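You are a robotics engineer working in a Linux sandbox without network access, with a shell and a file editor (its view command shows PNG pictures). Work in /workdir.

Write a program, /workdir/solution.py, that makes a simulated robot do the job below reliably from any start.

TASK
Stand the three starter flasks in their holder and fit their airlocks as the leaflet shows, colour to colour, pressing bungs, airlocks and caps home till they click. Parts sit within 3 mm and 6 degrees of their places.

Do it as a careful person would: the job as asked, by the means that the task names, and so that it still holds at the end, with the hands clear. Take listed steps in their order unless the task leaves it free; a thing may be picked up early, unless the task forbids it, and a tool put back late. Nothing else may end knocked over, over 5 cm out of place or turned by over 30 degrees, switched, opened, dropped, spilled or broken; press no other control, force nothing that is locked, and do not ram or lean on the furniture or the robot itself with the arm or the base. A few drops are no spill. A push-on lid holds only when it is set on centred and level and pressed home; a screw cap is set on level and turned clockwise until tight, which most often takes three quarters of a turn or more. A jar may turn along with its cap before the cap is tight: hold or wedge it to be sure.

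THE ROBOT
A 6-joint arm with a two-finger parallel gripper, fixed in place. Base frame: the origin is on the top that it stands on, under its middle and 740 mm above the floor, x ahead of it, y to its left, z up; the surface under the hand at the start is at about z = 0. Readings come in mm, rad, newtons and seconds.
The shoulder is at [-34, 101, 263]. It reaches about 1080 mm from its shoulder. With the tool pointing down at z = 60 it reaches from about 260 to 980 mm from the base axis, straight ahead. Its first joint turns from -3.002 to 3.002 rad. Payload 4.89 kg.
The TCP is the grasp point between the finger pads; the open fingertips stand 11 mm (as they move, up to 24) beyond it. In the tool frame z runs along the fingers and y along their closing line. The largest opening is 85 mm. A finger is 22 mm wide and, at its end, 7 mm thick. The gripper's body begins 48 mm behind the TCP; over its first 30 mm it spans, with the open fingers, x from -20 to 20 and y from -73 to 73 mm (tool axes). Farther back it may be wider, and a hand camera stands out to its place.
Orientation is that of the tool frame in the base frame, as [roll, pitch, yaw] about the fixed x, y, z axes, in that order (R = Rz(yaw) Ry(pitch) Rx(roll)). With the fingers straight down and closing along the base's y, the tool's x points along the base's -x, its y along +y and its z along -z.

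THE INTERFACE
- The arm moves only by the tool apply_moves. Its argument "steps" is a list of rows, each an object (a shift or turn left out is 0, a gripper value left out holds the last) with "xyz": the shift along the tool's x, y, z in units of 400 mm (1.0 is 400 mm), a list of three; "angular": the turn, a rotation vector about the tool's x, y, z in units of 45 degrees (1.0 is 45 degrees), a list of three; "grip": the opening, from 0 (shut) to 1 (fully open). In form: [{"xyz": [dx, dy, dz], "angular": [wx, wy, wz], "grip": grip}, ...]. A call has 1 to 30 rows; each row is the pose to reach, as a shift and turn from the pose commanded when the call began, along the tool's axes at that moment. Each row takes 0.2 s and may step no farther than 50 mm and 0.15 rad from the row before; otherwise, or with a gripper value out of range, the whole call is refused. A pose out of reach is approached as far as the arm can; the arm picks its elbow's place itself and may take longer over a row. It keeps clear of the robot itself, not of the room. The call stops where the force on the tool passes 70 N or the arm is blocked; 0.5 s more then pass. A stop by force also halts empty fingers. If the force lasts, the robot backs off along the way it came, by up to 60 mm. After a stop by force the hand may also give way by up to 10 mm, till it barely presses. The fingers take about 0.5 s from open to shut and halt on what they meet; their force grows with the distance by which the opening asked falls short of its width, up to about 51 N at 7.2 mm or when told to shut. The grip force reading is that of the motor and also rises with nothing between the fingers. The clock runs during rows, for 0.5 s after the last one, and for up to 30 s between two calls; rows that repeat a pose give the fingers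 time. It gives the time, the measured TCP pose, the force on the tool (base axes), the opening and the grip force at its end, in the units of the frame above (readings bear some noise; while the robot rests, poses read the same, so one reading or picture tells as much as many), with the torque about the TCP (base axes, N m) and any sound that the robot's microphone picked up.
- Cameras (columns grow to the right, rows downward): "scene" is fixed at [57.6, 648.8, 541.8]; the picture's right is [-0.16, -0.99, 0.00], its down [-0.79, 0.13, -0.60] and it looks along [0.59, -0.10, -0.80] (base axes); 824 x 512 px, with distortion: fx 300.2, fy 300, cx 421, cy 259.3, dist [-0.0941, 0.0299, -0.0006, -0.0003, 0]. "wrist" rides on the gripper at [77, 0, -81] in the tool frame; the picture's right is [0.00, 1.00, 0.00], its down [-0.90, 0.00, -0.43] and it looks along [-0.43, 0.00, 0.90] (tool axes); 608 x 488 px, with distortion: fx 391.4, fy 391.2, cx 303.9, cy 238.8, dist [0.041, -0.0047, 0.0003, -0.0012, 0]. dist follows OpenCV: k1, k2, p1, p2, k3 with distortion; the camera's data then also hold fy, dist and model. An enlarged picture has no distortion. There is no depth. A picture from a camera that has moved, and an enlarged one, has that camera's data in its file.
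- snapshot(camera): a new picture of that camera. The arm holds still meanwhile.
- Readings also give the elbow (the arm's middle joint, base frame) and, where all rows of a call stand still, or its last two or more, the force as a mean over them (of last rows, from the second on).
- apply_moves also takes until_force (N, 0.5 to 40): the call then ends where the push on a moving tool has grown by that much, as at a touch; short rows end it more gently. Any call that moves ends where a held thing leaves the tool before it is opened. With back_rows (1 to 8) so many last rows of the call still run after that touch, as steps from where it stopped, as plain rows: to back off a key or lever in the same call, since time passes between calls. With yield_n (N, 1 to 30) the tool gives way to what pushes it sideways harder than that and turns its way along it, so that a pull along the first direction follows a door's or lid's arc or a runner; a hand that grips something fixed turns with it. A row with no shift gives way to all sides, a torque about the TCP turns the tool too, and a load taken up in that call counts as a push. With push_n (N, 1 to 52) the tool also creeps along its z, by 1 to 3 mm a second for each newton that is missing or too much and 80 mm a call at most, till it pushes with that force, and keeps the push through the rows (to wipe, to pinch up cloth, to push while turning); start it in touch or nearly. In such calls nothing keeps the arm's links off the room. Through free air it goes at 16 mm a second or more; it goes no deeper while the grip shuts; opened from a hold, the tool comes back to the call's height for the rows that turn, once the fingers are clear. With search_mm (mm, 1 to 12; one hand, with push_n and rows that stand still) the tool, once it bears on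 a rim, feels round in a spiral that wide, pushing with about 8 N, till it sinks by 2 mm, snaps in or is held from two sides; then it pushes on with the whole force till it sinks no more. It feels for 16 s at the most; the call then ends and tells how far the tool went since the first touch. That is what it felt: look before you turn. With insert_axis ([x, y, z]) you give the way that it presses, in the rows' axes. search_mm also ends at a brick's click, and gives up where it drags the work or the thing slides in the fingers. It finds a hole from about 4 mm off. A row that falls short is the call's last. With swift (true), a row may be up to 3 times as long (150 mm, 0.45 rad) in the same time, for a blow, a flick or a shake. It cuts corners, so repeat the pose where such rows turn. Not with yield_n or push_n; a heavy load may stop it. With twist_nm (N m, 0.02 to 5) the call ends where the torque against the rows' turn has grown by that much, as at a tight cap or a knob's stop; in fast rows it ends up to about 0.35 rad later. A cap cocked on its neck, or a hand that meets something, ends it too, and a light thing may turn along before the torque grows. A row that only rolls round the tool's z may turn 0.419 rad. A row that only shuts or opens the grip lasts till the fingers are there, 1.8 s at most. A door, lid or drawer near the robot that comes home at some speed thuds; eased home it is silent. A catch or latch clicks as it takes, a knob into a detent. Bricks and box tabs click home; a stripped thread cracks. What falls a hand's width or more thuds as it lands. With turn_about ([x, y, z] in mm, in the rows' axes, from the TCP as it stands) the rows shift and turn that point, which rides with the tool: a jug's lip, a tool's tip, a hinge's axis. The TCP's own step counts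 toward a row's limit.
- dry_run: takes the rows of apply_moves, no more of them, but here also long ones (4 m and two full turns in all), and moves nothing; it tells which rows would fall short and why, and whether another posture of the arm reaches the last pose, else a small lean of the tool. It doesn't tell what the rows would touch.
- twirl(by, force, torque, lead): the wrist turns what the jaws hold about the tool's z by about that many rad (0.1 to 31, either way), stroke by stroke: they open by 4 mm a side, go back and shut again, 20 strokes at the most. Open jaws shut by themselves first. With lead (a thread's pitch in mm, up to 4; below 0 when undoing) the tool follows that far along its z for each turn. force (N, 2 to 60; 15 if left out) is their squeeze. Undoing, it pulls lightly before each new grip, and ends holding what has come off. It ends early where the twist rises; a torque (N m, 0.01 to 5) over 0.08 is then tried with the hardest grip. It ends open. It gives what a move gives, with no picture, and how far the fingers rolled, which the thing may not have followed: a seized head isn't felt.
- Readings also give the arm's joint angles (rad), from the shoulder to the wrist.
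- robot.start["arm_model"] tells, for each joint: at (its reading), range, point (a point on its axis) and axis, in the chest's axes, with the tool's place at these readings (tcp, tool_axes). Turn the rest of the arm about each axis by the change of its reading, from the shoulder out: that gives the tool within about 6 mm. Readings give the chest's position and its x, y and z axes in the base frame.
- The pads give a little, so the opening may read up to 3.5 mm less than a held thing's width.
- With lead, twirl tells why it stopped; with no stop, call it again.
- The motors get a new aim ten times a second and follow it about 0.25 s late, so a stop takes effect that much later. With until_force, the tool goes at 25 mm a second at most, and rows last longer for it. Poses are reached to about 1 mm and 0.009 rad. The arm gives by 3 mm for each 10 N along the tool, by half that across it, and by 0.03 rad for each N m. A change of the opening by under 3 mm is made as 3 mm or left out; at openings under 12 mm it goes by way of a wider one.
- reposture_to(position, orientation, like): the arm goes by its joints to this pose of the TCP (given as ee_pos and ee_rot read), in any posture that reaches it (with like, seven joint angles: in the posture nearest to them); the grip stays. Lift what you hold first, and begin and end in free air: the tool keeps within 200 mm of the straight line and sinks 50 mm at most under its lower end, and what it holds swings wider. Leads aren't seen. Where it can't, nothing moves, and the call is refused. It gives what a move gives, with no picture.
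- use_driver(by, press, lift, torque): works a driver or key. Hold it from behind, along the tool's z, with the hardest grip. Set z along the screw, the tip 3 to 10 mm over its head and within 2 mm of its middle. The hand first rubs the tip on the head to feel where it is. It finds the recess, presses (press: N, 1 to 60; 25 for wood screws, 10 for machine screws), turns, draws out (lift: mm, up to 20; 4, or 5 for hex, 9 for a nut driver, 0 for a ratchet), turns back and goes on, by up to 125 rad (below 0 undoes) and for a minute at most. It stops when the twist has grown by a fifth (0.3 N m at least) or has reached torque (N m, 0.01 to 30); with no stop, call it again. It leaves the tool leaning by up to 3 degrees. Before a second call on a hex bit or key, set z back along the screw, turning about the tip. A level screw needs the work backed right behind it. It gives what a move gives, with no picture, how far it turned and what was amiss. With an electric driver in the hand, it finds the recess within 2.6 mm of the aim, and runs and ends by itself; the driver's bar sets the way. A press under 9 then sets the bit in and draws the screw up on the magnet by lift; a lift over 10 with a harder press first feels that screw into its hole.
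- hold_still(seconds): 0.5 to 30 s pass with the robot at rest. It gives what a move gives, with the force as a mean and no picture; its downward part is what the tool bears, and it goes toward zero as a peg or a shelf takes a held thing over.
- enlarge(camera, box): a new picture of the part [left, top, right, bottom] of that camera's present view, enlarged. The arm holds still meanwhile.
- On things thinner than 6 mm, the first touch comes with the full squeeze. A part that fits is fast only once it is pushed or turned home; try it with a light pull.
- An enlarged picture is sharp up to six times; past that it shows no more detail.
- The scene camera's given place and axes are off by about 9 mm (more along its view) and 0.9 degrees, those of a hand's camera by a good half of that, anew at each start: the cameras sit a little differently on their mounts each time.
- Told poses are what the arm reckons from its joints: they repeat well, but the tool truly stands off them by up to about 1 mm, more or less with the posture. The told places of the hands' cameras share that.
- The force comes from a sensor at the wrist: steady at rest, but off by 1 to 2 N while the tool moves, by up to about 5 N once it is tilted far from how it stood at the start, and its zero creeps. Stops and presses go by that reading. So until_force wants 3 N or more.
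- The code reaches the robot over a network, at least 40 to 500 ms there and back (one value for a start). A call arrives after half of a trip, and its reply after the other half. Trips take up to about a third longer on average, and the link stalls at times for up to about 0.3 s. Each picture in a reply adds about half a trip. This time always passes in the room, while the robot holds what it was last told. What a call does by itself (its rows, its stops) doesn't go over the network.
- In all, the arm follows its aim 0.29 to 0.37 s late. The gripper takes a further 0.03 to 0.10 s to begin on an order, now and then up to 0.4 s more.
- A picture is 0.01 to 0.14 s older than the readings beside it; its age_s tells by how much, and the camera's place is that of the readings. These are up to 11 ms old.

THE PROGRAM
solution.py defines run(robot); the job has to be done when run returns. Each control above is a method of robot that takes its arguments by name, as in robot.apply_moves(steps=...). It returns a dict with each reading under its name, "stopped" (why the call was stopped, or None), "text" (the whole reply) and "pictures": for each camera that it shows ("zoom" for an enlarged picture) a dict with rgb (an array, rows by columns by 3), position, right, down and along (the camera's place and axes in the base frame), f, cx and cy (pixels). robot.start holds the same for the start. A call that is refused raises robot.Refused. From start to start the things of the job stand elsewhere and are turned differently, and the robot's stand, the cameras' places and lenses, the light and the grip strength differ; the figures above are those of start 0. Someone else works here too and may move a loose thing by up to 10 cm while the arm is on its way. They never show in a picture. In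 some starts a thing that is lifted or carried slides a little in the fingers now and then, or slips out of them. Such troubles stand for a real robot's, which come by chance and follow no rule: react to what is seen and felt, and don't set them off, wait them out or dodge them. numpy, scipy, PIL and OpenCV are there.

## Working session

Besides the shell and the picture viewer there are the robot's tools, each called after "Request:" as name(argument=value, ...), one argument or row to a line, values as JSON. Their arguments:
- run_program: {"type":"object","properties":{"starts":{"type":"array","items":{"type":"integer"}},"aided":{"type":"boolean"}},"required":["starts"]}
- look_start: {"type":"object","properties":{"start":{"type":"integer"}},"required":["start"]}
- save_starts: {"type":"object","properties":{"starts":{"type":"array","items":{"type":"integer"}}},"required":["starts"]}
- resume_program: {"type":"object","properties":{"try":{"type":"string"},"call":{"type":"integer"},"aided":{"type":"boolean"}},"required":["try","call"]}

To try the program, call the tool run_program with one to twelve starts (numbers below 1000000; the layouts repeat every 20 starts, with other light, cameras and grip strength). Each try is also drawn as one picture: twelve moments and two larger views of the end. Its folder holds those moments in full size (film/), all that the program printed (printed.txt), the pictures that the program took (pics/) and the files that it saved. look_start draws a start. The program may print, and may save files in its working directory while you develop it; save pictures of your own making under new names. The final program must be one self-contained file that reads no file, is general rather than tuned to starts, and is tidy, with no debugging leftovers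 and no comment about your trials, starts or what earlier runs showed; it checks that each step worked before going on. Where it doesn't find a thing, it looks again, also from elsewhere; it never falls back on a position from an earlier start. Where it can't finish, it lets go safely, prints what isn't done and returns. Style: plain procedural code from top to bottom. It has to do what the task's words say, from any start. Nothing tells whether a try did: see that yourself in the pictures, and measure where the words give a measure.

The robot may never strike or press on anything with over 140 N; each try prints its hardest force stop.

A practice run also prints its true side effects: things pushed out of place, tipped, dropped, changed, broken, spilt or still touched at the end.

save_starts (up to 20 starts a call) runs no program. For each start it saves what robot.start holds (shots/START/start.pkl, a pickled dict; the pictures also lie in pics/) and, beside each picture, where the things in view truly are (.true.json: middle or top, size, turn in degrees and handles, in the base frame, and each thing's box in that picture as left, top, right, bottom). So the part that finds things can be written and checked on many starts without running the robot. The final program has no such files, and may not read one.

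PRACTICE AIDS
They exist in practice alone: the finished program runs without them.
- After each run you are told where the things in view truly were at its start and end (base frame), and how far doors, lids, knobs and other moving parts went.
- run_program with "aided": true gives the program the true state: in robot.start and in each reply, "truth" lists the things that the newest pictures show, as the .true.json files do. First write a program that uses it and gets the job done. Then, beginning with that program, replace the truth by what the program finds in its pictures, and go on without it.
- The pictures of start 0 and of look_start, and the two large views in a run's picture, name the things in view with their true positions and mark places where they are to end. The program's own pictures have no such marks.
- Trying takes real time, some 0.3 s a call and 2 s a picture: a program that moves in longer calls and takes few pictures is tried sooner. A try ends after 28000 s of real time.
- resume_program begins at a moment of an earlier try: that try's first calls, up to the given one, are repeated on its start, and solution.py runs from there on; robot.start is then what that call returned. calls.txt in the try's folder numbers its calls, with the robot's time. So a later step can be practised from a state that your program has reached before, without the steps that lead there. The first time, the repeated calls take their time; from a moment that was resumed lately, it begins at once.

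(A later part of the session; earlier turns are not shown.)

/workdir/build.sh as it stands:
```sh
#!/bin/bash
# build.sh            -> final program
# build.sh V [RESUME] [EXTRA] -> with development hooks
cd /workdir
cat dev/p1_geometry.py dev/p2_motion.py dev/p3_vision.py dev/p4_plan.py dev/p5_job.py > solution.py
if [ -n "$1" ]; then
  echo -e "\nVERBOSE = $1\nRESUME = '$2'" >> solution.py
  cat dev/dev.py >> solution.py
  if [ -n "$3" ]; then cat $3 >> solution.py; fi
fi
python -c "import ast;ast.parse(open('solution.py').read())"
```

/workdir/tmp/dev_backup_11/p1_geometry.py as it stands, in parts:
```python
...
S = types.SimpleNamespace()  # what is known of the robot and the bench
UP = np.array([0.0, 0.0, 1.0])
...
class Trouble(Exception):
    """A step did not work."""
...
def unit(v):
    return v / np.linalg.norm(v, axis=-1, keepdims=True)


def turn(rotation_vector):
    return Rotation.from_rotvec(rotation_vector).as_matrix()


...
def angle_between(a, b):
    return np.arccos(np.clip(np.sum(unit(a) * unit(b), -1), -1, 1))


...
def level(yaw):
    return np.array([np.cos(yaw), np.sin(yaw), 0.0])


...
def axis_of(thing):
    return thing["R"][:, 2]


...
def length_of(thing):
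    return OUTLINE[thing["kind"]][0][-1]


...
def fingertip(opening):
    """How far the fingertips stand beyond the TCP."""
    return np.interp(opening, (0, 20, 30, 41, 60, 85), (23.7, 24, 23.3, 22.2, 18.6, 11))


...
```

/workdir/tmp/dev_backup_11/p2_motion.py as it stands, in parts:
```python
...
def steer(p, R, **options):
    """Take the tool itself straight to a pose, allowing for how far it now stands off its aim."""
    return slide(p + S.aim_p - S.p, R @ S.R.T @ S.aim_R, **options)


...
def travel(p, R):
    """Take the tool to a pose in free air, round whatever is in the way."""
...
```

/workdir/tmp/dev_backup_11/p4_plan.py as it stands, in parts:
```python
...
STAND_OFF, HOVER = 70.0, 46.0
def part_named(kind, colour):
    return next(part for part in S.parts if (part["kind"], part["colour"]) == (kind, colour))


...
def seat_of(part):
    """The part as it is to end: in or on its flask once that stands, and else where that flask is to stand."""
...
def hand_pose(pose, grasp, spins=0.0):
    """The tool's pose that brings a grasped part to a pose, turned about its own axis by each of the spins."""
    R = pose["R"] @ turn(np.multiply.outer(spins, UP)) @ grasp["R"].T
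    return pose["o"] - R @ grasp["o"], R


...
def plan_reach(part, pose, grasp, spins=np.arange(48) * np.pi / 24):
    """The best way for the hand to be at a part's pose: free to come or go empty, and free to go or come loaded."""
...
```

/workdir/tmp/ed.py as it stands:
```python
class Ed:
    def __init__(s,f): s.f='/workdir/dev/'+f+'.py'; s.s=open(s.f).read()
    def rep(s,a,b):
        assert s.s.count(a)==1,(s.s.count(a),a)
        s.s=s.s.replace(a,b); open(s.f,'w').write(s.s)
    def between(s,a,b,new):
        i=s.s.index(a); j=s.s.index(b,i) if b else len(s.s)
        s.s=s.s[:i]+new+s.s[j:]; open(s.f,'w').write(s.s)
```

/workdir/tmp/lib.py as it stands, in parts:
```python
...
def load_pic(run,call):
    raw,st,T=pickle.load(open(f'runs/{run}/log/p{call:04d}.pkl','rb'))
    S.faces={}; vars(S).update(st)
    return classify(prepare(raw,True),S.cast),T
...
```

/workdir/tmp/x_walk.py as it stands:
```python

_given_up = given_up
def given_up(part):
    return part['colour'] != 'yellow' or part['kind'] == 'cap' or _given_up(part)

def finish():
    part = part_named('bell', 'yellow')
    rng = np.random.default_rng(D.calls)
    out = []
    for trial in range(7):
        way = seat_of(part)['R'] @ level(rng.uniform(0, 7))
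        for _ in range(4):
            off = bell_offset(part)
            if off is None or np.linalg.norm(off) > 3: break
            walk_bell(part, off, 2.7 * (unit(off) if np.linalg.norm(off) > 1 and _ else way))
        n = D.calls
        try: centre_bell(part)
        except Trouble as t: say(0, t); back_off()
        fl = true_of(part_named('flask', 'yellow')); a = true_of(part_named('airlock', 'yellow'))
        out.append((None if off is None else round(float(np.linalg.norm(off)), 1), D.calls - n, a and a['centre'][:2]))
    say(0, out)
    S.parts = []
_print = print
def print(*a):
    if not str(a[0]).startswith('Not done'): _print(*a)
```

Request:
run_program(
  starts=[2024,2025,2026,2027,2028,2029,2030,2031,2032,2033],
)

```text
start 2024: the program ran to its end; ended at 520 s after 334 calls; force stops 0; side effects: none; picture: runs/108_start2024/film.png
truly, at the start (base frame, mm): red taped flask middle [1006.0, -309.0, 70.0], turned -111.0 degrees; white airlock bell middle [372.0, -313.0, 21.0], turned -36.0 degrees; yellow taped flask middle [838.0, -378.0, 70.0], turned -21.0 degrees; white airlock bell middle [405.0, -500.0, 21.0], turned 10.0 degrees; blue taped flask middle [1009.0, -155.0, 70.0], turned -78.0 degrees; white airlock bell middle [573.0, -280.0, 21.0], turned -109.0 degrees; red bung middle [526.0, -82.0, 16.0], turned 104.0 degrees; red banded airlock middle [471.0, -206.0, 17.0], turned 95.0 degrees; red dust cap middle [479.0, -286.0, 6.0], turned 59.0 degrees; yellow bung middle [733.0, -380.0, 16.0], turned -132.0 degrees; yellow banded airlock middle [659.0, -248.0, 25.0], turned -127.0 degrees; yellow dust cap middle [635.0, -88.0, 6.0], turned 29.0 degrees; blue bung middle [724.0, -70.0, 16.0], turned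 -85.0 degrees; blue banded airlock middle [448.0, -367.0, 17.0], turned -107.0 degrees; blue dust cap middle [391.0, -573.0, 6.0], turned 86.0 degrees
truly, at the end (base frame, mm): red taped flask middle [868.0, -257.0, 76.0], turned -165.0 degrees; white airlock bell middle [751.0, -265.0, 187.0], turned -4.0 degrees; yellow taped flask middle [757.0, -259.0, 78.0], turned -9.0 degrees; white airlock bell middle [868.0, -257.0, 185.0], turned 52.0 degrees; blue taped flask middle [651.0, -257.0, 76.0], turned 167.0 degrees; white airlock bell middle [652.0, -257.0, 185.0], turned -99.0 degrees; red bung middle [868.0, -257.0, 142.0], turned 105.0 degrees; red banded airlock middle [868.0, -257.0, 177.0], turned 117.0 degrees; red dust cap middle [868.0, -257.0, 221.0], turned 89.0 degrees; yellow bung middle [753.0, -263.0, 144.0], turned -122.0 degrees; yellow banded airlock middle [751.0, -265.0, 179.0], turned 129.0 degrees; yellow dust cap middle [749.0, -267.0, 223.0], turned 14.0 degrees; blue bung middle [651.0, -257.0, 142.0], turned -99.0 degrees; blue banded airlock middle [651.0, -257.0, 177.0], turned 178.0 degrees; blue dust cap middle [651.0, -257.0, 221.0], turned 108.0 degrees
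All three flasks stand in the holder with their airlocks fitted.
The yellow flask leans by 4.4 degrees in its pocket; its middle is 5.3 mm off its place.

start 2025: the program ran to its end; ended at 579 s after 363 calls; force stops 0; side effects: none; picture: runs/108_start2025/film.png
truly, at the start (base frame, mm): red taped flask middle [297.0, 402.0, 70.0], turned -56.0 degrees; white airlock bell middle [-8.0, 566.0, 21.0], turned -46.0 degrees; yellow taped flask middle [118.0, 262.0, 70.0], turned -157.0 degrees; white airlock bell middle [65.0, 748.0, 21.0], turned 70.0 degrees; blue taped flask middle [-8.0, 421.0, 70.0], turned 117.0 degrees; white airlock bell middle [302.0, 834.0, 21.0], turned -63.0 degrees; red bung middle [29.0, 681.0, 16.0], turned -51.0 degrees; red banded airlock middle [-194.0, 830.0, 17.0], turned 83.0 degrees; red dust cap middle [82.0, 860.0, 6.0], turned 173.0 degrees; yellow bung middle [186.0, 769.0, 16.0], turned 157.0 degrees; yellow banded airlock middle [-87.0, 781.0, 17.0], turned -169.0 degrees; yellow dust cap middle [-49.0, 683.0, 6.0], turned 126.0 degrees; blue bung middle [223.0, 917.0, 16.0], turned 133.0 degrees; blue banded airlock middle [123.0, 881.0, 17.0], turned -139.0 degrees; blue dust cap middle [276.0, 711.0, 6.0], turned 80.0 degrees; airlock leaflet middle [-195.0, 521.0, 133.0], turned 90.0 degrees
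truly, at the end (base frame, mm): red taped flask middle [143.0, 432.0, 76.0], turned -37.0 degrees; white airlock bell middle [144.0, 433.0, 185.0], turned -37.0 degrees; yellow taped flask middle [141.0, 543.0, 78.0], turned 103.0 degrees; white airlock bell middle [134.0, 550.0, 187.0], turned 26.0 degrees; blue taped flask middle [143.0, 647.0, 76.0], turned 99.0 degrees; white airlock bell middle [143.0, 648.0, 185.0], turned -55.0 degrees; red bung middle [143.0, 432.0, 142.0], turned -70.0 degrees; red banded airlock middle [143.0, 432.0, 177.0], turned 35.0 degrees; red dust cap middle [143.0, 432.0, 221.0], turned -179.0 degrees; yellow bung middle [137.0, 547.0, 144.0], turned 157.0 degrees; yellow banded airlock middle [135.0, 549.0, 179.0], turned -12.0 degrees; yellow dust cap middle [133.0, 551.0, 223.0], turned 126.0 degrees; blue bung middle [143.0, 647.0, 142.0], turned 67.0 degrees; blue banded airlock middle [143.0, 647.0, 177.0], turned 4.0 degrees; blue dust cap middle [143.0, 647.0, 221.0], turned 87.0 degrees; airlock leaflet middle [-195.0, 521.0, 133.0], turned 90.0 degrees
All three flasks stand in the holder with their airlocks fitted.
The yellow flask leans by 4.6 degrees in its pocket; its middle is 3.9 mm off its place.

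start 2026: the program ran to its end; ended at 571 s after 327 calls; force stops 0; side effects: none; picture: runs/108_start2026/film.png
truly, at the start (base frame, mm): red taped flask middle [333.0, 206.0, 70.0], turned 11.0 degrees; white airlock bell middle [-22.0, 423.0, 21.0], turned -48.0 degrees; yellow taped flask middle [24.0, 334.0, 70.0], turned 62.0 degrees; white airlock bell middle [192.0, 873.0, 21.0], turned 149.0 degrees; blue taped flask middle [287.0, 358.0, 70.0], turned -100.0 degrees; white airlock bell middle [35.0, 720.0, 21.0], turned 130.0 degrees; red bung middle [204.0, 798.0, 16.0], turned -149.0 degrees; red banded airlock middle [125.0, 655.0, 26.0], turned -53.0 degrees; red dust cap middle [293.0, 503.0, 6.0], turned -152.0 degrees; yellow bung middle [327.0, 653.0, 16.0], turned 158.0 degrees; yellow banded airlock middle [30.0, 650.0, 17.0], turned 78.0 degrees; yellow dust cap middle [7.0, 558.0, 6.0], turned 113.0 degrees; blue bung middle [90.0, 796.0, 16.0], turned 156.0 degrees; blue banded airlock middle [-49.0, 657.0, 17.0], turned -154.0 degrees; blue dust cap middle [-98.0, 870.0, 6.0], turned 167.0 degrees; wing nut middle [398.0, -100.0, 37.0], turned 90.0 degrees
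truly, at the end (base frame, mm): red taped flask middle [144.0, 433.0, 76.0], turned -14.0 degrees; white airlock bell middle [140.0, 553.0, 187.0], turned -63.0 degrees; yellow taped flask middle [143.0, 544.0, 79.0], turned 104.0 degrees; white airlock bell middle [144.0, 648.0, 185.0], turned 141.0 degrees; blue taped flask middle [143.0, 648.0, 76.0], turned -80.0 degrees; white airlock bell middle [145.0, 433.0, 185.0], turned 125.0 degrees; red bung middle [144.0, 433.0, 142.0], turned -157.0 degrees; red banded airlock middle [144.0, 433.0, 177.0], turned 11.0 degrees; red dust cap middle [144.0, 433.0, 221.0], turned -144.0 degrees; yellow bung middle [141.0, 549.0, 144.0], turned 174.0 degrees; yellow banded airlock middle [140.0, 552.0, 179.0], turned -127.0 degrees; yellow dust cap middle [139.0, 555.0, 223.0], turned 128.0 degrees; blue bung middle [143.0, 648.0, 142.0], turned 150.0 degrees; blue banded airlock middle [143.0, 648.0, 177.0], turned -16.0 degrees; blue dust cap middle [143.0, 648.0, 221.0], turned 144.0 degrees
All three flasks stand in the holder with their airlocks fitted.
The yellow flask leans by 4.8 degrees in its pocket; its middle is 4.8 mm off its place.

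start 2027: the program ran to its end; ended at 588 s after 307 calls; force stops 0; side effects: none; picture: runs/108_start2027/film.png
truly, at the start (base frame, mm): red taped flask middle [281.0, 426.0, 70.0], turned 117.0 degrees; white airlock bell middle [317.0, 689.0, 21.0], turned -64.0 degrees; yellow taped flask middle [107.0, 292.0, 70.0], turned 91.0 degrees; white airlock bell middle [211.0, 817.0, 21.0], turned -80.0 degrees; blue taped flask middle [-5.0, 458.0, 70.0], turned 36.0 degrees; white airlock bell middle [-199.0, 721.0, 21.0], turned 72.0 degrees; red bung middle [230.0, 573.0, 17.0], turned -34.0 degrees; red banded airlock middle [292.0, 773.0, 17.0], turned 173.0 degrees; red dust cap middle [-3.0, 696.0, 6.0], turned 165.0 degrees; yellow bung middle [25.0, 980.0, 16.0], turned -142.0 degrees; yellow banded airlock middle [-118.0, 904.0, 17.0], turned 152.0 degrees; yellow dust cap middle [109.0, 761.0, 6.0], turned -109.0 degrees; blue bung middle [95.0, 886.0, 16.0], turned 71.0 degrees; blue banded airlock middle [18.0, 599.0, 17.0], turned -93.0 degrees; blue dust cap middle [116.0, 964.0, 6.0], turned -55.0 degrees; airlock leaflet middle [-182.0, 436.0, 133.0], turned 90.0 degrees
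truly, at the end (base frame, mm): red taped flask middle [143.0, 432.0, 76.0], turned 130.0 degrees; white airlock bell middle [142.0, 648.0, 185.0], turned -59.0 degrees; yellow taped flask middle [141.0, 543.0, 78.0], turned 14.0 degrees; white airlock bell middle [135.0, 548.0, 187.0], turned -87.0 degrees; blue taped flask middle [143.0, 647.0, 76.0], turned 33.0 degrees; white airlock bell middle [143.0, 431.0, 185.0], turned 63.0 degrees; red bung middle [143.0, 432.0, 142.0], turned -4.0 degrees; red banded airlock middle [143.0, 432.0, 177.0], turned -40.0 degrees; red dust cap middle [143.0, 432.0, 221.0], turned 113.0 degrees; yellow bung middle [137.0, 547.0, 144.0], turned -77.0 degrees; yellow banded airlock middle [135.0, 549.0, 179.0], turned 17.0 degrees; yellow dust cap middle [133.0, 551.0, 223.0], turned -124.0 degrees; blue bung middle [143.0, 647.0, 142.0], turned 63.0 degrees; blue banded airlock middle [143.0, 647.0, 177.0], turned 163.0 degrees; blue dust cap middle [143.0, 647.0, 221.0], turned 15.0 degrees; airlock leaflet middle [-182.0, 436.0, 133.0], turned 90.0 degrees
All three flasks stand in the holder with their airlocks fitted.
The yellow flask leans by 4.6 degrees in its pocket; its middle is 4.4 mm off its place.

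start 2028: the program ran to its end; ended at 566 s after 316 calls; force stops 0; side effects: none; picture: runs/108_start2028/film.png
truly, at the start (base frame, mm): red taped flask middle [379.0, 250.0, 70.0], turned 128.0 degrees; white airlock bell middle [457.0, 625.0, 21.0], turned -138.0 degrees; yellow taped flask middle [366.0, 503.0, 70.0], turned -70.0 degrees; white airlock bell middle [252.0, 796.0, 21.0], turned -71.0 degrees; blue taped flask middle [161.0, 291.0, 70.0], turned 110.0 degrees; white airlock bell middle [155.0, 526.0, 21.0], turned -86.0 degrees; red bung middle [138.0, 661.0, 16.0], turned 129.0 degrees; red banded airlock middle [-11.0, 883.0, 17.0], turned 166.0 degrees; red dust cap middle [60.0, 650.0, 6.0], turned 88.0 degrees; yellow bung middle [467.0, 899.0, 16.0], turned 46.0 degrees; yellow banded airlock middle [160.0, 779.0, 17.0], turned 161.0 degrees; yellow dust cap middle [411.0, 824.0, 6.0], turned -69.0 degrees; blue bung middle [82.0, 495.0, 16.0], turned -35.0 degrees; blue banded airlock middle [420.0, 728.0, 17.0], turned -93.0 degrees; blue dust cap middle [374.0, 642.0, 6.0], turned 82.0 degrees
truly, at the end (base frame, mm): red taped flask middle [243.0, 433.0, 76.0], turned 155.0 degrees; white airlock bell middle [241.0, 650.0, 185.0], turned -118.0 degrees; yellow taped flask middle [240.0, 544.0, 78.0], turned -53.0 degrees; white airlock bell middle [237.0, 552.0, 187.0], turned -75.0 degrees; blue taped flask middle [241.0, 649.0, 76.0], turned 58.0 degrees; white airlock bell middle [243.0, 434.0, 185.0], turned -148.0 degrees; red bung middle [243.0, 433.0, 142.0], turned 107.0 degrees; red banded airlock middle [243.0, 433.0, 177.0], turned 31.0 degrees; red dust cap middle [243.0, 433.0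, 221.0], turned 50.0 degrees; yellow bung middle [238.0, 549.0, 144.0], turned 135.0 degrees; yellow banded airlock middle [236.0, 551.0, 179.0], turned -20.0 degrees; yellow dust cap middle [235.0, 554.0, 223.0], turned -68.0 degrees; blue bung middle [241.0, 649.0, 142.0], turned -43.0 degrees; blue banded airlock middle [241.0, 649.0, 177.0], turned 5.0 degrees; blue dust cap middle [241.0, 649.0, 221.0], turned 90.0 degrees
All three flasks stand in the holder with their airlocks fitted.
The yellow flask leans by 4.6 degrees in its pocket; its middle is 4.8 mm off its place.

start 2029: the program ran to its end; ended at 738 s after 410 calls; force stops 0; side effects: none; picture: runs/108_start2029/film.png
truly, at the start (base frame, mm): red taped flask middle [904.0, -85.0, 70.0], turned -175.0 degrees; white airlock bell middle [525.0, -476.0, 21.0], turned -167.0 degrees; yellow taped flask middle [1037.0, -117.0, 70.0], turned 100.0 degrees; white airlock bell middle [748.0, -169.0, 21.0], turned -38.0 degrees; blue taped flask middle [1069.0, -354.0, 70.0], turned -149.0 degrees; white airlock bell middle [501.0, -253.0, 21.0], turned -67.0 degrees; red bung middle [653.0, -303.0, 16.0], turned 33.0 degrees; red banded airlock middle [484.0, -562.0, 17.0], turned -3.0 degrees; red dust cap middle [665.0, -598.0, 6.0], turned -126.0 degrees; yellow bung middle [699.0, -95.0, 16.0], turned 103.0 degrees; yellow banded airlock middle [717.0, -383.0, 17.0], turned -153.0 degrees; yellow dust cap middle [847.0, -357.0, 6.0], turned 3.0 degrees; blue bung middle [552.0, -53.0, 16.0], turned -100.0 degrees; blue banded airlock middle [924.0, -418.0, 17.0], turned 167.0 degrees; blue dust cap middle [555.0, -344.0, 6.0], turned 172.0 degrees
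truly, at the end (base frame, mm): red taped flask middle [968.0, -257.0, 76.0], turned -80.0 degrees; white airlock bell middle [965.0, -256.0, 185.0], turned 123.0 degrees; yellow taped flask middle [857.0, -259.0, 79.0], turned 11.0 degrees; white airlock bell middle [851.0, -266.0, 187.0], turned -43.0 degrees; blue taped flask middle [751.0, -258.0, 76.0], turned -55.0 degrees; white airlock bell middle [752.0, -259.0, 185.0], turned -49.0 degrees; red bung middle [968.0, -257.0, 142.0], turned -63.0 degrees; red banded airlock middle [968.0, -257.0, 177.0], turned 135.0 degrees; red dust cap middle [968.0, -257.0, 221.0], turned -124.0 degrees; yellow bung middle [853.0, -263.0, 144.0], turned 93.0 degrees; yellow banded airlock middle [851.0, -265.0, 179.0], turned 128.0 degrees; yellow dust cap middle [848.0, -268.0, 223.0], turned 26.0 degrees; blue bung middle [751.0, -258.0, 142.0], turned -109.0 degrees; blue banded airlock middle [751.0, -258.0, 177.0], turned 129.0 degrees; blue dust cap middle [751.0, -258.0, 221.0], turned -174.0 degrees
bell: it slipped from the fingers
bell: there is no room to take it
bell: there is no room to centre it
All three flasks stand in the holder with their airlocks fitted.
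The yellow flask leans by 4.6 degrees in its pocket; its middle is 5.3 mm off its place.

start 2030: the program ran to its end; ended at 551 s after 350 calls; force stops 0; side effects: none; picture: runs/108_start2030/film.png
truly, at the start (base frame, mm): red taped flask middle [304.0, 443.0, 70.0], turned 93.0 degrees; white airlock bell middle [-56.0, 524.0, 21.0], turned 15.0 degrees; yellow taped flask middle [12.0, 327.0, 70.0], turned -66.0 degrees; white airlock bell middle [258.0, 526.0, 21.0], turned 175.0 degrees; blue taped flask middle [134.0, 177.0, 70.0], turned -128.0 degrees; white airlock bell middle [202.0, 786.0, 21.0], turned 157.0 degrees; red bung middle [105.0, 769.0, 16.0], turned -169.0 degrees; red banded airlock middle [-27.0, 973.0, 17.0], turned 84.0 degrees; red dust cap middle [-21.0, 625.0, 6.0], turned -84.0 degrees; yellow bung middle [313.0, 661.0, 16.0], turned -79.0 degrees; yellow banded airlock middle [2.0, 537.0, 17.0], turned -3.0 degrees; yellow dust cap middle [408.0, 827.0, 6.0], turned -82.0 degrees; blue bung middle [64.0, 659.0, 16.0], turned 140.0 degrees; blue banded airlock middle [308.0, 764.0, 17.0], turned -62.0 degrees; blue dust cap middle [234.0, 907.0, 6.0], turned 92.0 degrees; airlock leaflet middle [-191.0, 473.0, 133.0], turned 88.0 degrees
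truly, at the end (base frame, mm): red taped flask middle [144.0, 433.0, 76.0], turned 105.0 degrees; white airlock bell middle [145.0, 433.0, 185.0], turned 4.0 degrees; yellow taped flask middle [142.0, 544.0, 78.0], turned -31.0 degrees; white airlock bell middle [144.0, 649.0, 185.0], turned -169.0 degrees; blue taped flask middle [143.0, 649.0, 76.0], turned 143.0 degrees; white airlock bell middle [137.0, 553.0, 187.0], turned 150.0 degrees; red bung middle [144.0, 433.0, 142.0], turned 177.0 degrees; red banded airlock middle [144.0, 433.0, 177.0], turned -6.0 degrees; red dust cap middle [144.0, 433.0, 221.0], turned -129.0 degrees; yellow bung middle [139.0, 549.0, 144.0], turned -63.0 degrees; yellow banded airlock middle [138.0, 551.0, 179.0], turned 1.0 degrees; yellow dust cap middle [136.0, 554.0, 223.0], turned -67.0 degrees; blue bung middle [143.0, 649.0, 142.0], turned 133.0 degrees; blue banded airlock middle [143.0, 649.0, 177.0], turned 13.0 degrees; blue dust cap middle [143.0, 649.0, 221.0], turned 32.0 degrees; airlock leaflet middle [-191.0, 473.0, 133.0], turned 88.0 degrees
All three flasks stand in the holder with their airlocks fitted.
The yellow flask leans by 4.4 degrees in its pocket; its middle is 5.0 mm off its place.

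start 2031: the program ran to its end; ended at 601 s after 365 calls; force stops 0; side effects: none; picture: runs/108_start2031/film.png
truly, at the start (base frame, mm): red taped flask middle [346.0, 290.0, 70.0], turned 133.0 degrees; white airlock bell middle [424.0, 857.0, 21.0], turned -48.0 degrees; yellow taped flask middle [209.0, 281.0, 70.0], turned -107.0 degrees; white airlock bell middle [358.0, 523.0, 21.0], turned 24.0 degrees; blue taped flask middle [91.0, 414.0, 70.0], turned -64.0 degrees; white airlock bell middle [147.0, 758.0, 21.0], turned 144.0 degrees; red bung middle [275.0, 769.0, 16.0], turned 56.0 degrees; red banded airlock middle [299.0, 847.0, 17.0], turned 89.0 degrees; red dust cap middle [491.0, 767.0, 6.0], turned -154.0 degrees; yellow bung middle [128.0, 697.0, 16.0], turned -120.0 degrees; yellow banded airlock middle [242.0, 538.0, 26.0], turned -23.0 degrees; yellow dust cap middle [194.0, 846.0, 6.0], turned -81.0 degrees; blue bung middle [263.0, 942.0, 16.0], turned 147.0 degrees; blue banded airlock middle [167.0, 626.0, 24.0], turned 104.0 degrees; blue dust cap middle [407.0, 655.0, 6.0], turned -141.0 degrees; airlock leaflet middle [-86.0, 542.0, 133.0], turned 88.0 degrees
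truly, at the end (base frame, mm): red taped flask middle [243.0, 432.0, 76.0], turned 153.0 degrees; white airlock bell middle [237.0, 551.0, 187.0], turned 0.0 degrees; yellow taped flask middle [241.0, 544.0, 79.0], turned -143.0 degrees; white airlock bell middle [243.0, 649.0, 185.0], turned 45.0 degrees; blue taped flask middle [243.0, 648.0, 76.0], turned -98.0 degrees; white airlock bell middle [243.0, 433.0, 185.0], turned 148.0 degrees; red bung middle [243.0, 432.0, 142.0], turned 42.0 degrees; red banded airlock middle [243.0, 432.0, 177.0], turned 31.0 degrees; red dust cap middle [243.0, 432.0, 221.0], turned -153.0 degrees; yellow bung middle [239.0, 548.0, 144.0], turned -137.0 degrees; yellow banded airlock middle [237.0, 551.0, 179.0], turned -158.0 degrees; yellow dust cap middle [235.0, 554.0, 223.0], turned -63.0 degrees; blue bung middle [243.0, 648.0, 142.0], turned -135.0 degrees; blue banded airlock middle [243.0, 648.0, 177.0], turned 16.0 degrees; blue dust cap middle [243.0, 648.0, 221.0], turned -126.0 degrees
All three flasks stand in the holder with their airlocks fitted.
The yellow flask leans by 4.5 degrees in its pocket; its middle is 5.8 mm off its place.

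start 2032: the program ran to its end; ended at 576 s after 320 calls; force stops 0; side effects: none; picture: runs/108_start2032/film.png
truly, at the start (base frame, mm): red taped flask middle [379.0, -129.0, 70.0], turned -18.0 degrees; white airlock bell middle [247.0, -755.0, 21.0], turned 67.0 degrees; yellow taped flask middle [389.0, -364.0, 70.0], turned -9.0 degrees; white airlock bell middle [555.0, -692.0, 21.0], turned 112.0 degrees; blue taped flask middle [109.0, -275.0, 70.0], turned 76.0 degrees; white airlock bell middle [360.0, -470.0, 21.0], turned 0.0 degrees; red bung middle [501.0, -645.0, 16.0], turned 103.0 degrees; red banded airlock middle [215.0, -705.0, 17.0], turned -89.0 degrees; red dust cap middle [374.0, -264.0, 6.0], turned -159.0 degrees; yellow bung middle [218.0, -599.0, 16.0], turned -172.0 degrees; yellow banded airlock middle [414.0, -496.0, 17.0], turned -34.0 degrees; yellow dust cap middle [298.0, -605.0, 6.0], turned -103.0 degrees; blue bung middle [93.0, -720.0, 16.0], turned 92.0 degrees; blue banded airlock middle [327.0, -710.0, 17.0], turned -108.0 degrees; blue dust cap middle [113.0, -420.0, 6.0], turned 2.0 degrees; airlock stand middle [422.0, -645.0, 18.0], turned -90.0 degrees
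truly, at the end (base frame, mm): red taped flask middle [255.0, -233.0, 76.0], turned 42.0 degrees; white airlock bell middle [258.0, -448.0, 185.0], turned 78.0 degrees; yellow taped flask middle [258.0, -344.0, 79.0], turned -29.0 degrees; white airlock bell middle [263.0, -350.0, 187.0], turned 99.0 degrees; blue taped flask middle [257.0, -448.0, 76.0], turned 80.0 degrees; white airlock bell middle [256.0, -233.0, 185.0], turned -3.0 degrees; red bung middle [255.0, -233.0, 142.0], turned 74.0 degrees; red banded airlock middle [255.0, -233.0, 177.0], turned -25.0 degrees; red dust cap middle [255.0, -233.0, 221.0], turned -160.0 degrees; yellow bung middle [262.0, -348.0, 144.0], turned -160.0 degrees; yellow banded airlock middle [263.0, -350.0, 179.0], turned -154.0 degrees; yellow dust cap middle [266.0, -353.0, 223.0], turned -148.0 degrees; blue bung middle [257.0, -448.0, 142.0], turned 111.0 degrees; blue banded airlock middle [257.0, -448.0, 177.0], turned -113.0 degrees; blue dust cap middle [257.0, -448.0, 221.0], turned 31.0 degrees; airlock leaflet middle [592.0, -291.0, 133.0], turned -88.0 degrees
All three flasks stand in the holder with their airlocks fitted.
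The yellow flask leans by 4.7 degrees in its pocket; its middle is 4.7 mm off its place.

start 2033: the program ran to its end; ended at 637 s after 316 calls; force stops 0; side effects: none; picture: runs/108_start2033/film.png
truly, at the start (base frame, mm): red taped flask middle [454.0, -373.0, 70.0], turned 126.0 degrees; white airlock bell middle [853.0, -164.0, 21.0], turned 16.0 degrees; yellow taped flask middle [347.0, -58.0, 70.0], turned 53.0 degrees; white airlock bell middle [583.0, -59.0, 21.0], turned -167.0 degrees; blue taped flask middle [249.0, -245.0, 70.0], turned -23.0 degrees; white airlock bell middle [861.0, -274.0, 21.0], turned 100.0 degrees; red bung middle [680.0, -389.0, 16.0], turned 139.0 degrees; red banded airlock middle [658.0, -45.0, 17.0], turned -41.0 degrees; red dust cap middle [663.0, -299.0, 6.0], turned -72.0 degrees; yellow bung middle [824.0, -409.0, 16.0], turned 103.0 degrees; yellow banded airlock middle [691.0, -133.0, 17.0], turned 74.0 degrees; yellow dust cap middle [779.0, -340.0, 6.0], turned 35.0 degrees; blue bung middle [728.0, -211.0, 16.0], turned -170.0 degrees; blue banded airlock middle [806.0, -90.0, 17.0], turned 172.0 degrees; blue dust cap middle [841.0, 59.0, 6.0], turned -59.0 degrees; airlock leaflet middle [487.0, 129.0, 133.0], turned -4.0 degrees
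truly, at the end (base frame, mm): red taped flask middle [382.0, -192.0, 76.0], turned 129.0 degrees; white airlock bell middle [502.0, -188.0, 187.0], turned 7.0 degrees; yellow taped flask middle [494.0, -192.0, 78.0], turned 126.0 degrees; white airlock bell middle [382.0, -192.0, 185.0], turned 82.0 degrees; blue taped flask middle [598.0, -192.0, 76.0], turned -81.0 degrees; white airlock bell middle [599.0, -193.0, 185.0], turned 85.0 degrees; red bung middle [382.0, -192.0, 142.0], turned 76.0 degrees; red banded airlock middle [382.0, -192.0, 177.0], turned -142.0 degrees; red dust cap middle [382.0, -192.0, 221.0], turned -65.0 degrees; yellow bung middle [499.0, -190.0, 144.0], turned 103.0 degrees; yellow banded airlock middle [501.0, -188.0, 179.0], turned -103.0 degrees; yellow dust cap middle [504.0, -187.0, 223.0], turned 27.0 degrees; blue bung middle [598.0, -192.0, 142.0], turned -170.0 degrees; blue banded airlock middle [598.0, -192.0, 177.0], turned -135.0 degrees; blue dust cap middle [598.0, -192.0, 221.0], turned -37.0 degrees
All three flasks stand in the holder with their airlocks fitted.
The yellow flask leans by 4.4 degrees in its pocket; its middle is 4.8 mm off its place.
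```

```bash
cd /workdir && cat tmp/lib.py; ls -d runs/*_start*[02468]9 runs/*_start9 2>/dev/null | tail -8; for r in $(ls -d runs/*_start*[02468]9 | tail -6); do echo $r; grep -h "OFFSET red\|WALK red" $r/full.txt 2>/dev/null; done
```

```text
import sys,time,pickle,os
os.chdir('/workdir')
for f in ('p1_geometry','p2_motion','p3_vision','p4_plan','p5_job'): exec(compile(open(f'dev/{f}.py').read(),f'dev/{f}.py','exec'))
np.set_printoptions(precision=2,suppress=True,linewidth=200)
def reset():
    S.camera_place=np.array([76.9,-.05,-80.2]); S.camera_axes=np.array([[0,1,0],[-.9027,0,-.4303],[-.4303,0,.9027]])
    S.doubt=0; S.held=S.grasp=None; S.clicked=False; S.opening=85.
    S.fixtures, S.parts, S.faces, S.keep_out = [], [], {}, BENCH_GEAR + UNSEEN
    S.mount, S.mount_slack, S.cast = np.zeros(6), 7.0, np.zeros(2)
    S.random = np.random.default_rng(0)
PAL=np.array([(0,0,255),(0,255,255),(255,80,0),(255,255,255),(0,120,0),(200,0,200),(0,255,0)],np.uint8)
def overlay(pic,things=None,k=1):
    numbers,faces,looks=draw(pic,known_things() if things is None else things)
    L=cv2.resize(looks[numbers].astype(np.uint8),None,fx=k,fy=k,interpolation=0)
    im=cv2.resize(np.clip(pic['rgb'][:,:,::-1],0,255).astype(np.uint8),None,fx=k,fy=k,interpolation=cv2.INTER_CUBIC)
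    e=(cv2.morphologyEx(L,cv2.MORPH_GRADIENT,np.ones((2,2)))>0)
    im[e]=(0,255,0)
    return im
def maps_im(pic):
    return np.clip(pic['maps'][...,:4]@PAL[:4].astype(np.float32)+0.25*pic['rgb'][:,:,::-1],0,255).astype(np.uint8)
def mont(ims,n,path='tmp/a.png',size=None):
    ims=[cv2.resize(i,size) if size else i for i in ims]
    while len(ims)%n: ims.append(np.zeros_like(ims[0]))
    cv2.imwrite(path,np.vstack([np.hstack(ims[i:i+n]) for i in range(0,len(ims),n)]))
S.doubt=0
NAMES={'flask':'taped flask','bung':'bung','airlock':'banded airlock','bell':'bell','cap':'dust cap'}
def true_of(part,T):
    c=[t for t in T if NAMES[part['kind']] in t['name'] and (part['kind']=='bell' or part['colour'] in t['name'])]
    return min(c,key=lambda t:np.linalg.norm(t['centre']-middle_of(part))) if c else None
def from_truth(T):
    out={}
    for t in T:
        for k,n in NAMES.items():
            if n in t['name'] and (k!='bell' or 'white' in t['name']):
                c=t['name'].split()[0]; c='red' if c=='white' else c
                if k=='airlock':
                    if t['tilt']!=90 or t['centre'][2]!=17: continue
                    a=level(np.radians(t['yaw']-90))
                else:
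                    if t['tilt']>0: continue
                    a=UP
                p=new_thing(k,c,np.array(t['centre'])-a*OUTLINE[k][0][-1]/2,align(UP,a)); p['flat']=True
                out[(t['name'],tuple(t['centre']))]=p
    return list(out.values())
def load_run(run):
    reset(); L=pickle.load(open(f'runs/{run}/log.pkl','rb')); pics=[]; T=[]
    for tag,raw,S.p,S.R,S.width,tr in L:
        pics.append(prepare(raw,tag!='scene')); T+=tr or []
    fit,S.holder=find_holder(pics[:1]); pics=pics[2:]
    grid=to_world(S.holder,grid_of((-380,-300),(400,180),0,10.))
    S.cast=np.median(top_view(pics,[chroma(p) for p in pics],grid).reshape(-1,2),0)-TABLE_CHROMA
    for p in pics: classify(p,S.cast)
    o=S.holder['o']
    fit,S.holder=find_holder(pics,o[:2]-260,o[:2]+260,4.)
    adjust(pics,[on_table(S.holder)],(14,10,6,3,2),True); S.mount_slack=2
    return pics,T
def load_pic(run,call):
    raw,st,T=pickle.load(open(f'runs/{run}/log/p{call:04d}.pkl','rb'))
    S.faces={}; vars(S).update(st)
    return classify(prepare(raw,True),S.cast),T
def crop(im,pic,P,half,k):
    c=(project(pic,P)*k).astype(int); h=int(half*k)
    im=cv2.copyMakeBorder(im,h,h,h,h,cv2.BORDER_CONSTANT)
    c=np.clip(c,0,np.array(im.shape[1::-1])-2*h)
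    return im[c[1]:c[1]+2*h,c[0]:c[0]+2*h]
def rgb_im(pic,k=1): return cv2.resize(np.clip(pic['rgb'][:,:,::-1],0,255).astype(np.uint8),None,fx=k,fy=k,interpolation=cv2.INTER_CUBIC)
def fine_overlay(pic,things,k=4,reach=None):
    im=rgb_im(pic,k)
    for thing,look,outline,pts in outlines(pic,things):
        cv2.polylines(im,[np.round(((outline+0.5)*k-0.5)*16).astype(np.int32)],True,(0,255,0) if look<BARE else (0,140,0),1,cv2.LINE_AA,4)
    if reach:
        pts,n,off=find_edges(pic,draw(pic,known_things()),things,reach)
        for p in project(pic,pts)+n*off[:,None]: cv2.circle(im,tuple(np.round(((p+0.5)*k-0.5)*16).astype(int).tolist()),24,(255,0,255),-1,cv2.LINE_AA,4)
    return im
def load_zoom(run,call):
    raw,st,T=pickle.load(open(f'runs/{run}/log/z{call:04d}.pkl','rb'))
    S.faces={}; vars(S).update(st)
    return raw,T
runs/074_start1029
runs/087_start1029
runs/088_start1049
runs/089_start1069
runs/090_start2009
runs/100_start1089
runs/105_start1109
runs/108_start2029
runs/088_start1049
runs/089_start1069
runs/090_start2009
runs/100_start1089
runs/105_start1109
  OFFSET red 209 [ 0.6  0.6 -0. ] 0.8 true [-0.  0.  0.]
runs/108_start2029
```

View /workdir/runs/108_start2029/film.png

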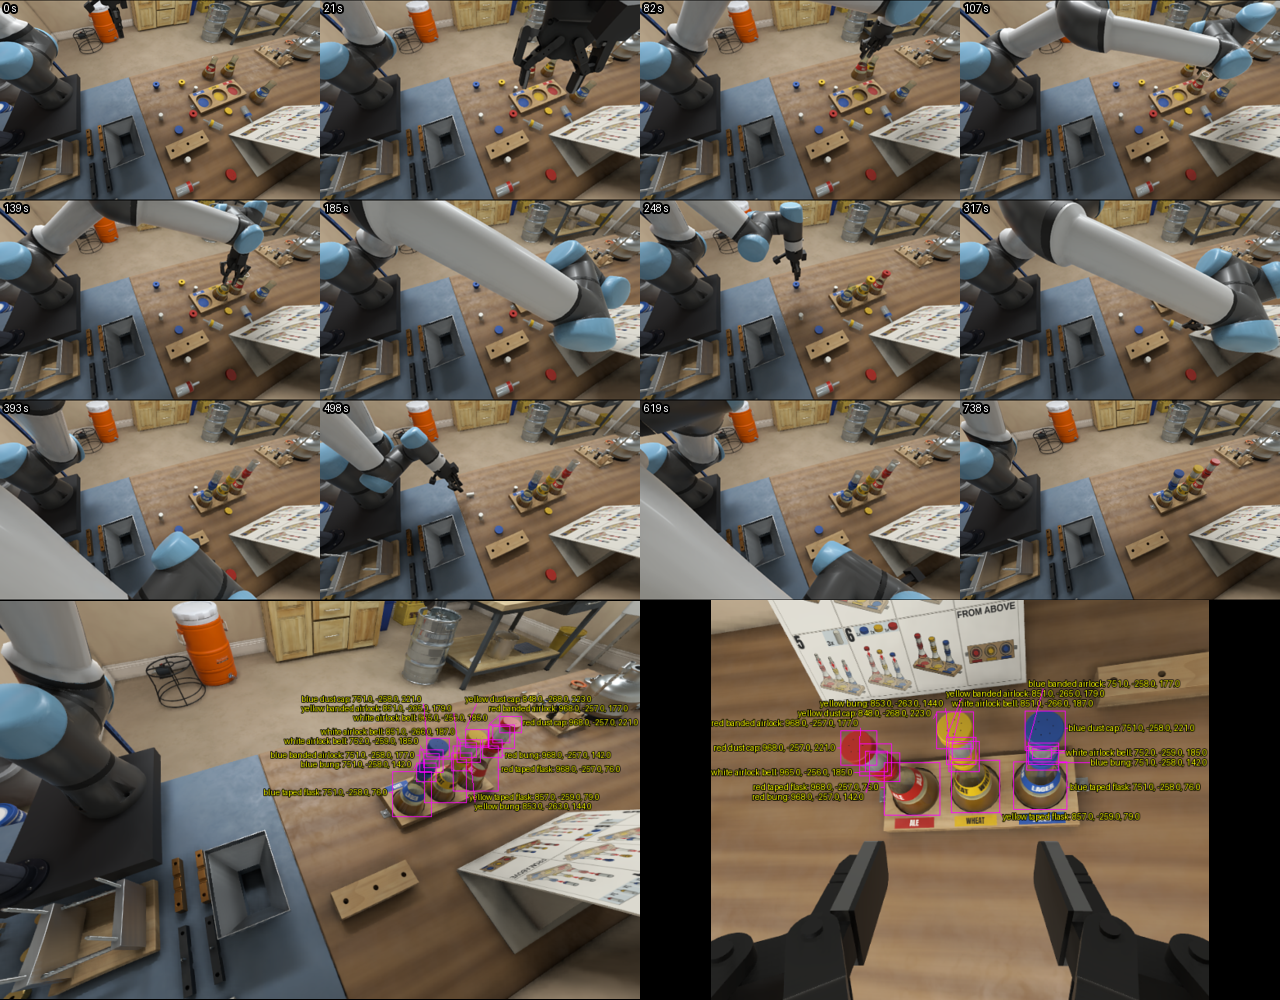

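```bash
cd /workdir && python - <<'E'
import sys
sys.path.insert(0,'/workdir/tmp')
from ed import Ed
e=Ed('p4_plan')
e.rep('''def free_spots(part):''','''def plan_walk(bell, shift):
    """The tool's pose that sets the edge of one fingertip on a bell in its airlock, as nearly along a shift as can be.

    The hand leans as little as its reach allows."""
    seat = seat_of(bell)
    axis = axis_of(seat)
    start = dict(seat, o=seat["o"] - shift / 2, R=np.array([unit(shift), np.cross(axis, unit(shift)), axis]).T)
    for (lean, aside), spin in itertools.product(((0.05, 4.3), (0.25, 2), (0.42, 0.5)), (0, 0.45, 0.9)):
        R = turn([0, np.pi, 0]) @ turn([-lean, 0, 0])
        edge = np.array([0, ONE_FINGER / 2, fingertip(ONE_FINGER)])
        touch = dict(bell, o=edge + R @ (0, aside, -length_of(bell)), R=R, width=ONE_FINGER)
        way = plan_reach(bell, start, touch, np.array([spin, -spin, np.pi + spin, np.pi - spin]))
        if way is not None:
            return hand_pose(start, touch, way["spin"])
    raise Trouble("there is no room to centre it")


def free_spots(part):''')
e.rep('''STAND_OFF, HOVER = 70.0, 46.0
''','''STAND_OFF, HOVER = 70.0, 46.0
ONE_FINGER = 30.0  # the opening at which one finger goes into an airlock and the other stays outside
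''')
e=Ed('p5_job')
e.between('''    seat, opening = seat_of(part), 30.0''','''    travel(p + HOVER * axis, R)
    steer(p + 22 * axis''','''    seat, (p, R) = seat_of(part), plan_walk(part, shift)
    axis, S.opening = axis_of(seat), ONE_FINGER
    aside = unit(np.cross(np.cross(axis, R[:, 1]), axis))  # the way in which it is tipped
''')
E
grep -n "aside = " tmp/dev_backup_11/p5_job.py; sed -n '/^def walk_bell/,/^def centre_bell/p' dev/p5_job.py
cat > tmp/t140.py <<'E'
exec(open('/workdir/tmp/lib.py').read())
import glob
f=sorted(glob.glob('runs/105_start1109/log/p*.pkl'))
pic,T=load_pic('105_start1109',209)
b=part_named('bell','red')
print(b['state'],b['o'])
for a in np.arange(12)*np.pi/6:
    try:
        p,R=plan_walk(b,2.7*level(a))
        print(round(np.degrees(a)),'lean',round(angle_between(R[:,2],-UP),2),'edge vs shift',round(np.degrees(angle_between(R[:,0],level(a)))), 'y',R[:,1])
    except Trouble as t: print(a,t)
E
python tmp/t140.py
```

```text
368:    aside = unit(np.cross(np.cross(R[:, 1], axis), axis))  # the way in which it is tipped
def walk_bell(part, offset, shift):
    """Shift a bell in its airlock as one walks a barrel: the edge of one fingertip tips it and turns it about its rim."""
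    seat, (p, R) = seat_of(part), plan_walk(part, shift)
    axis, S.opening = axis_of(seat), ONE_FINGER
    aside = unit(np.cross(np.cross(axis, R[:, 1]), axis))  # the way in which it is tipped
    travel(p + HOVER * axis, R)
    steer(p + 22 * axis, R)
    rest, S.way_out = S.force, HOVER * axis
    if steer(p + 5 * axis, R, until_force=3) and steer(p + axis, R, until_force=3):
        for _ in range(9):
            if (S.force - rest) @ axis < 2:
                slide(S.aim_p - 0.7 * axis)
        rim, p, R = seat["o"] + offset + 11 * aside, S.aim_p + 1.6 * aside, S.aim_R
        twists = turn(np.outer((0, 0.25, 0.5, 0.75, 1, 1), np.cross(shift, aside) @ axis / 11 * axis))
        send([(p - 0.8 * aside, R)] + [(rim + twist @ (p - rim), twist @ R) for twist in twists])
        slide(S.aim_p - 1.6 * aside + 1.5 * axis, step=0.7)
    back_off()


def centre_bell(part):Traceback (most recent call last):
  File "/workdir/tmp/t140.py", line 4, in <module>
    pic,T=load_pic('105_start1109',209)
          ~~~~~~~~^^^^^^^^^^^^^^^^^^^^^
  File "<string>", line 58, in load_pic
FileNotFoundError: [Errno 2] No such file or directory: 'runs/105_start1109/log/p0209.pkl'
```

```bash
cd /workdir && python - <<'E'
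import sys
sys.path.insert(0,'/workdir/tmp')
from ed import Ed
e=Ed('p5_job')
e.rep('np.cross(np.cross(axis, R[:, 1]), axis)','np.cross(np.cross(R[:, 1], axis), axis)')
E
ls runs/105_start1109/log | tr '\n' ' ' | cut -c1-900; sed -i 's/1109.,209)/1109'"'"',208)/' tmp/t140.py; python tmp/t140.py
```

```text
c0020.pkl c0038.pkl c0058.pkl c0075.pkl c0093.pkl c0110.pkl c0128.pkl c0147.pkl c0166.pkl c0184.pkl c0209.pkl c0231.pkl c0257.pkl c0275.pkl c0295.pkl p0004.pkl p0006.pkl p0008.pkl p0010.pkl p0012.pkl p0014.pkl p0016.pkl p0018.pkl p0020.pkl p0022.pkl p0029.pkl p0038.pkl p0040.pkl p0046.pkl p0058.pkl p0060.pkl p0066.pkl p0075.pkl p0077.pkl p0083.pkl p0093.pkl p0095.pkl p0101.pkl p0110.pkl p0112.pkl p0118.pkl p0128.pkl p0130.pkl p0136.pkl p0147.pkl p0149.pkl p0155.pkl p0166.pkl p0168.pkl p0174.pkl p0184.pkl p0186.pkl p0192.pkl p0206.pkl p0208.pkl p0211.pkl p0217.pkl p0228.pkl p0230.pkl p0233.pkl p0239.pkl p0254.pkl p0256.pkl p0259.pkl p0265.pkl p0275.pkl p0277.pkl p0283.pkl p0295.pkl p0297.pkl p0303.pkl p0312.pkl p0314.pkl p0316.pkl p0318.pkl p0320.pkl p0322.pkl p0324.pkl p0326.pkl p0328.pkl p0330.pkl p0332.pkl p0340.pkl p0342.pkl p0344.pkl p0346.pkl p0354.pkl p0356.pkl p0358.pkl p0360.pkl 
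fitted [ 967.49 -257.19  163.3 ]
0 lean 0.25 edge vs shift 26 y [ 0.42 -0.87  0.25]
30 lean 0.25 edge vs shift 0 y [ 0.49 -0.84  0.24]
60 lean 0.25 edge vs shift 0 y [ 0.84 -0.49  0.24]
90 lean 0.25 edge vs shift 0 y [ 0.97 -0.    0.24]
120 lean 0.25 edge vs shift 0 y [0.84 0.48 0.25]
150 lean 0.25 edge vs shift 52 y [0.96 0.14 0.25]
180 lean 0.25 edge vs shift 128 y [ 0.76 -0.6   0.25]
210 lean 0.25 edge vs shift 180 y [ 0.49 -0.84  0.24]
240 lean 0.25 edge vs shift 180 y [ 0.84 -0.49  0.24]
270 lean 0.25 edge vs shift 180 y [ 0.97 -0.    0.24]
300 lean 0.25 edge vs shift 180 y [0.84 0.48 0.25]
330 lean 0.25 edge vs shift 128 y [0.96 0.14 0.25]
```

```bash
cd /workdir && sed -e "s/yellow/red/g" -e "s/range(7)/range(5)/" tmp/x_walk.py > tmp/x_walk_red.py && ./build.sh 0 "" tmp/x_walk_red.py
```

```text
(no output)
```

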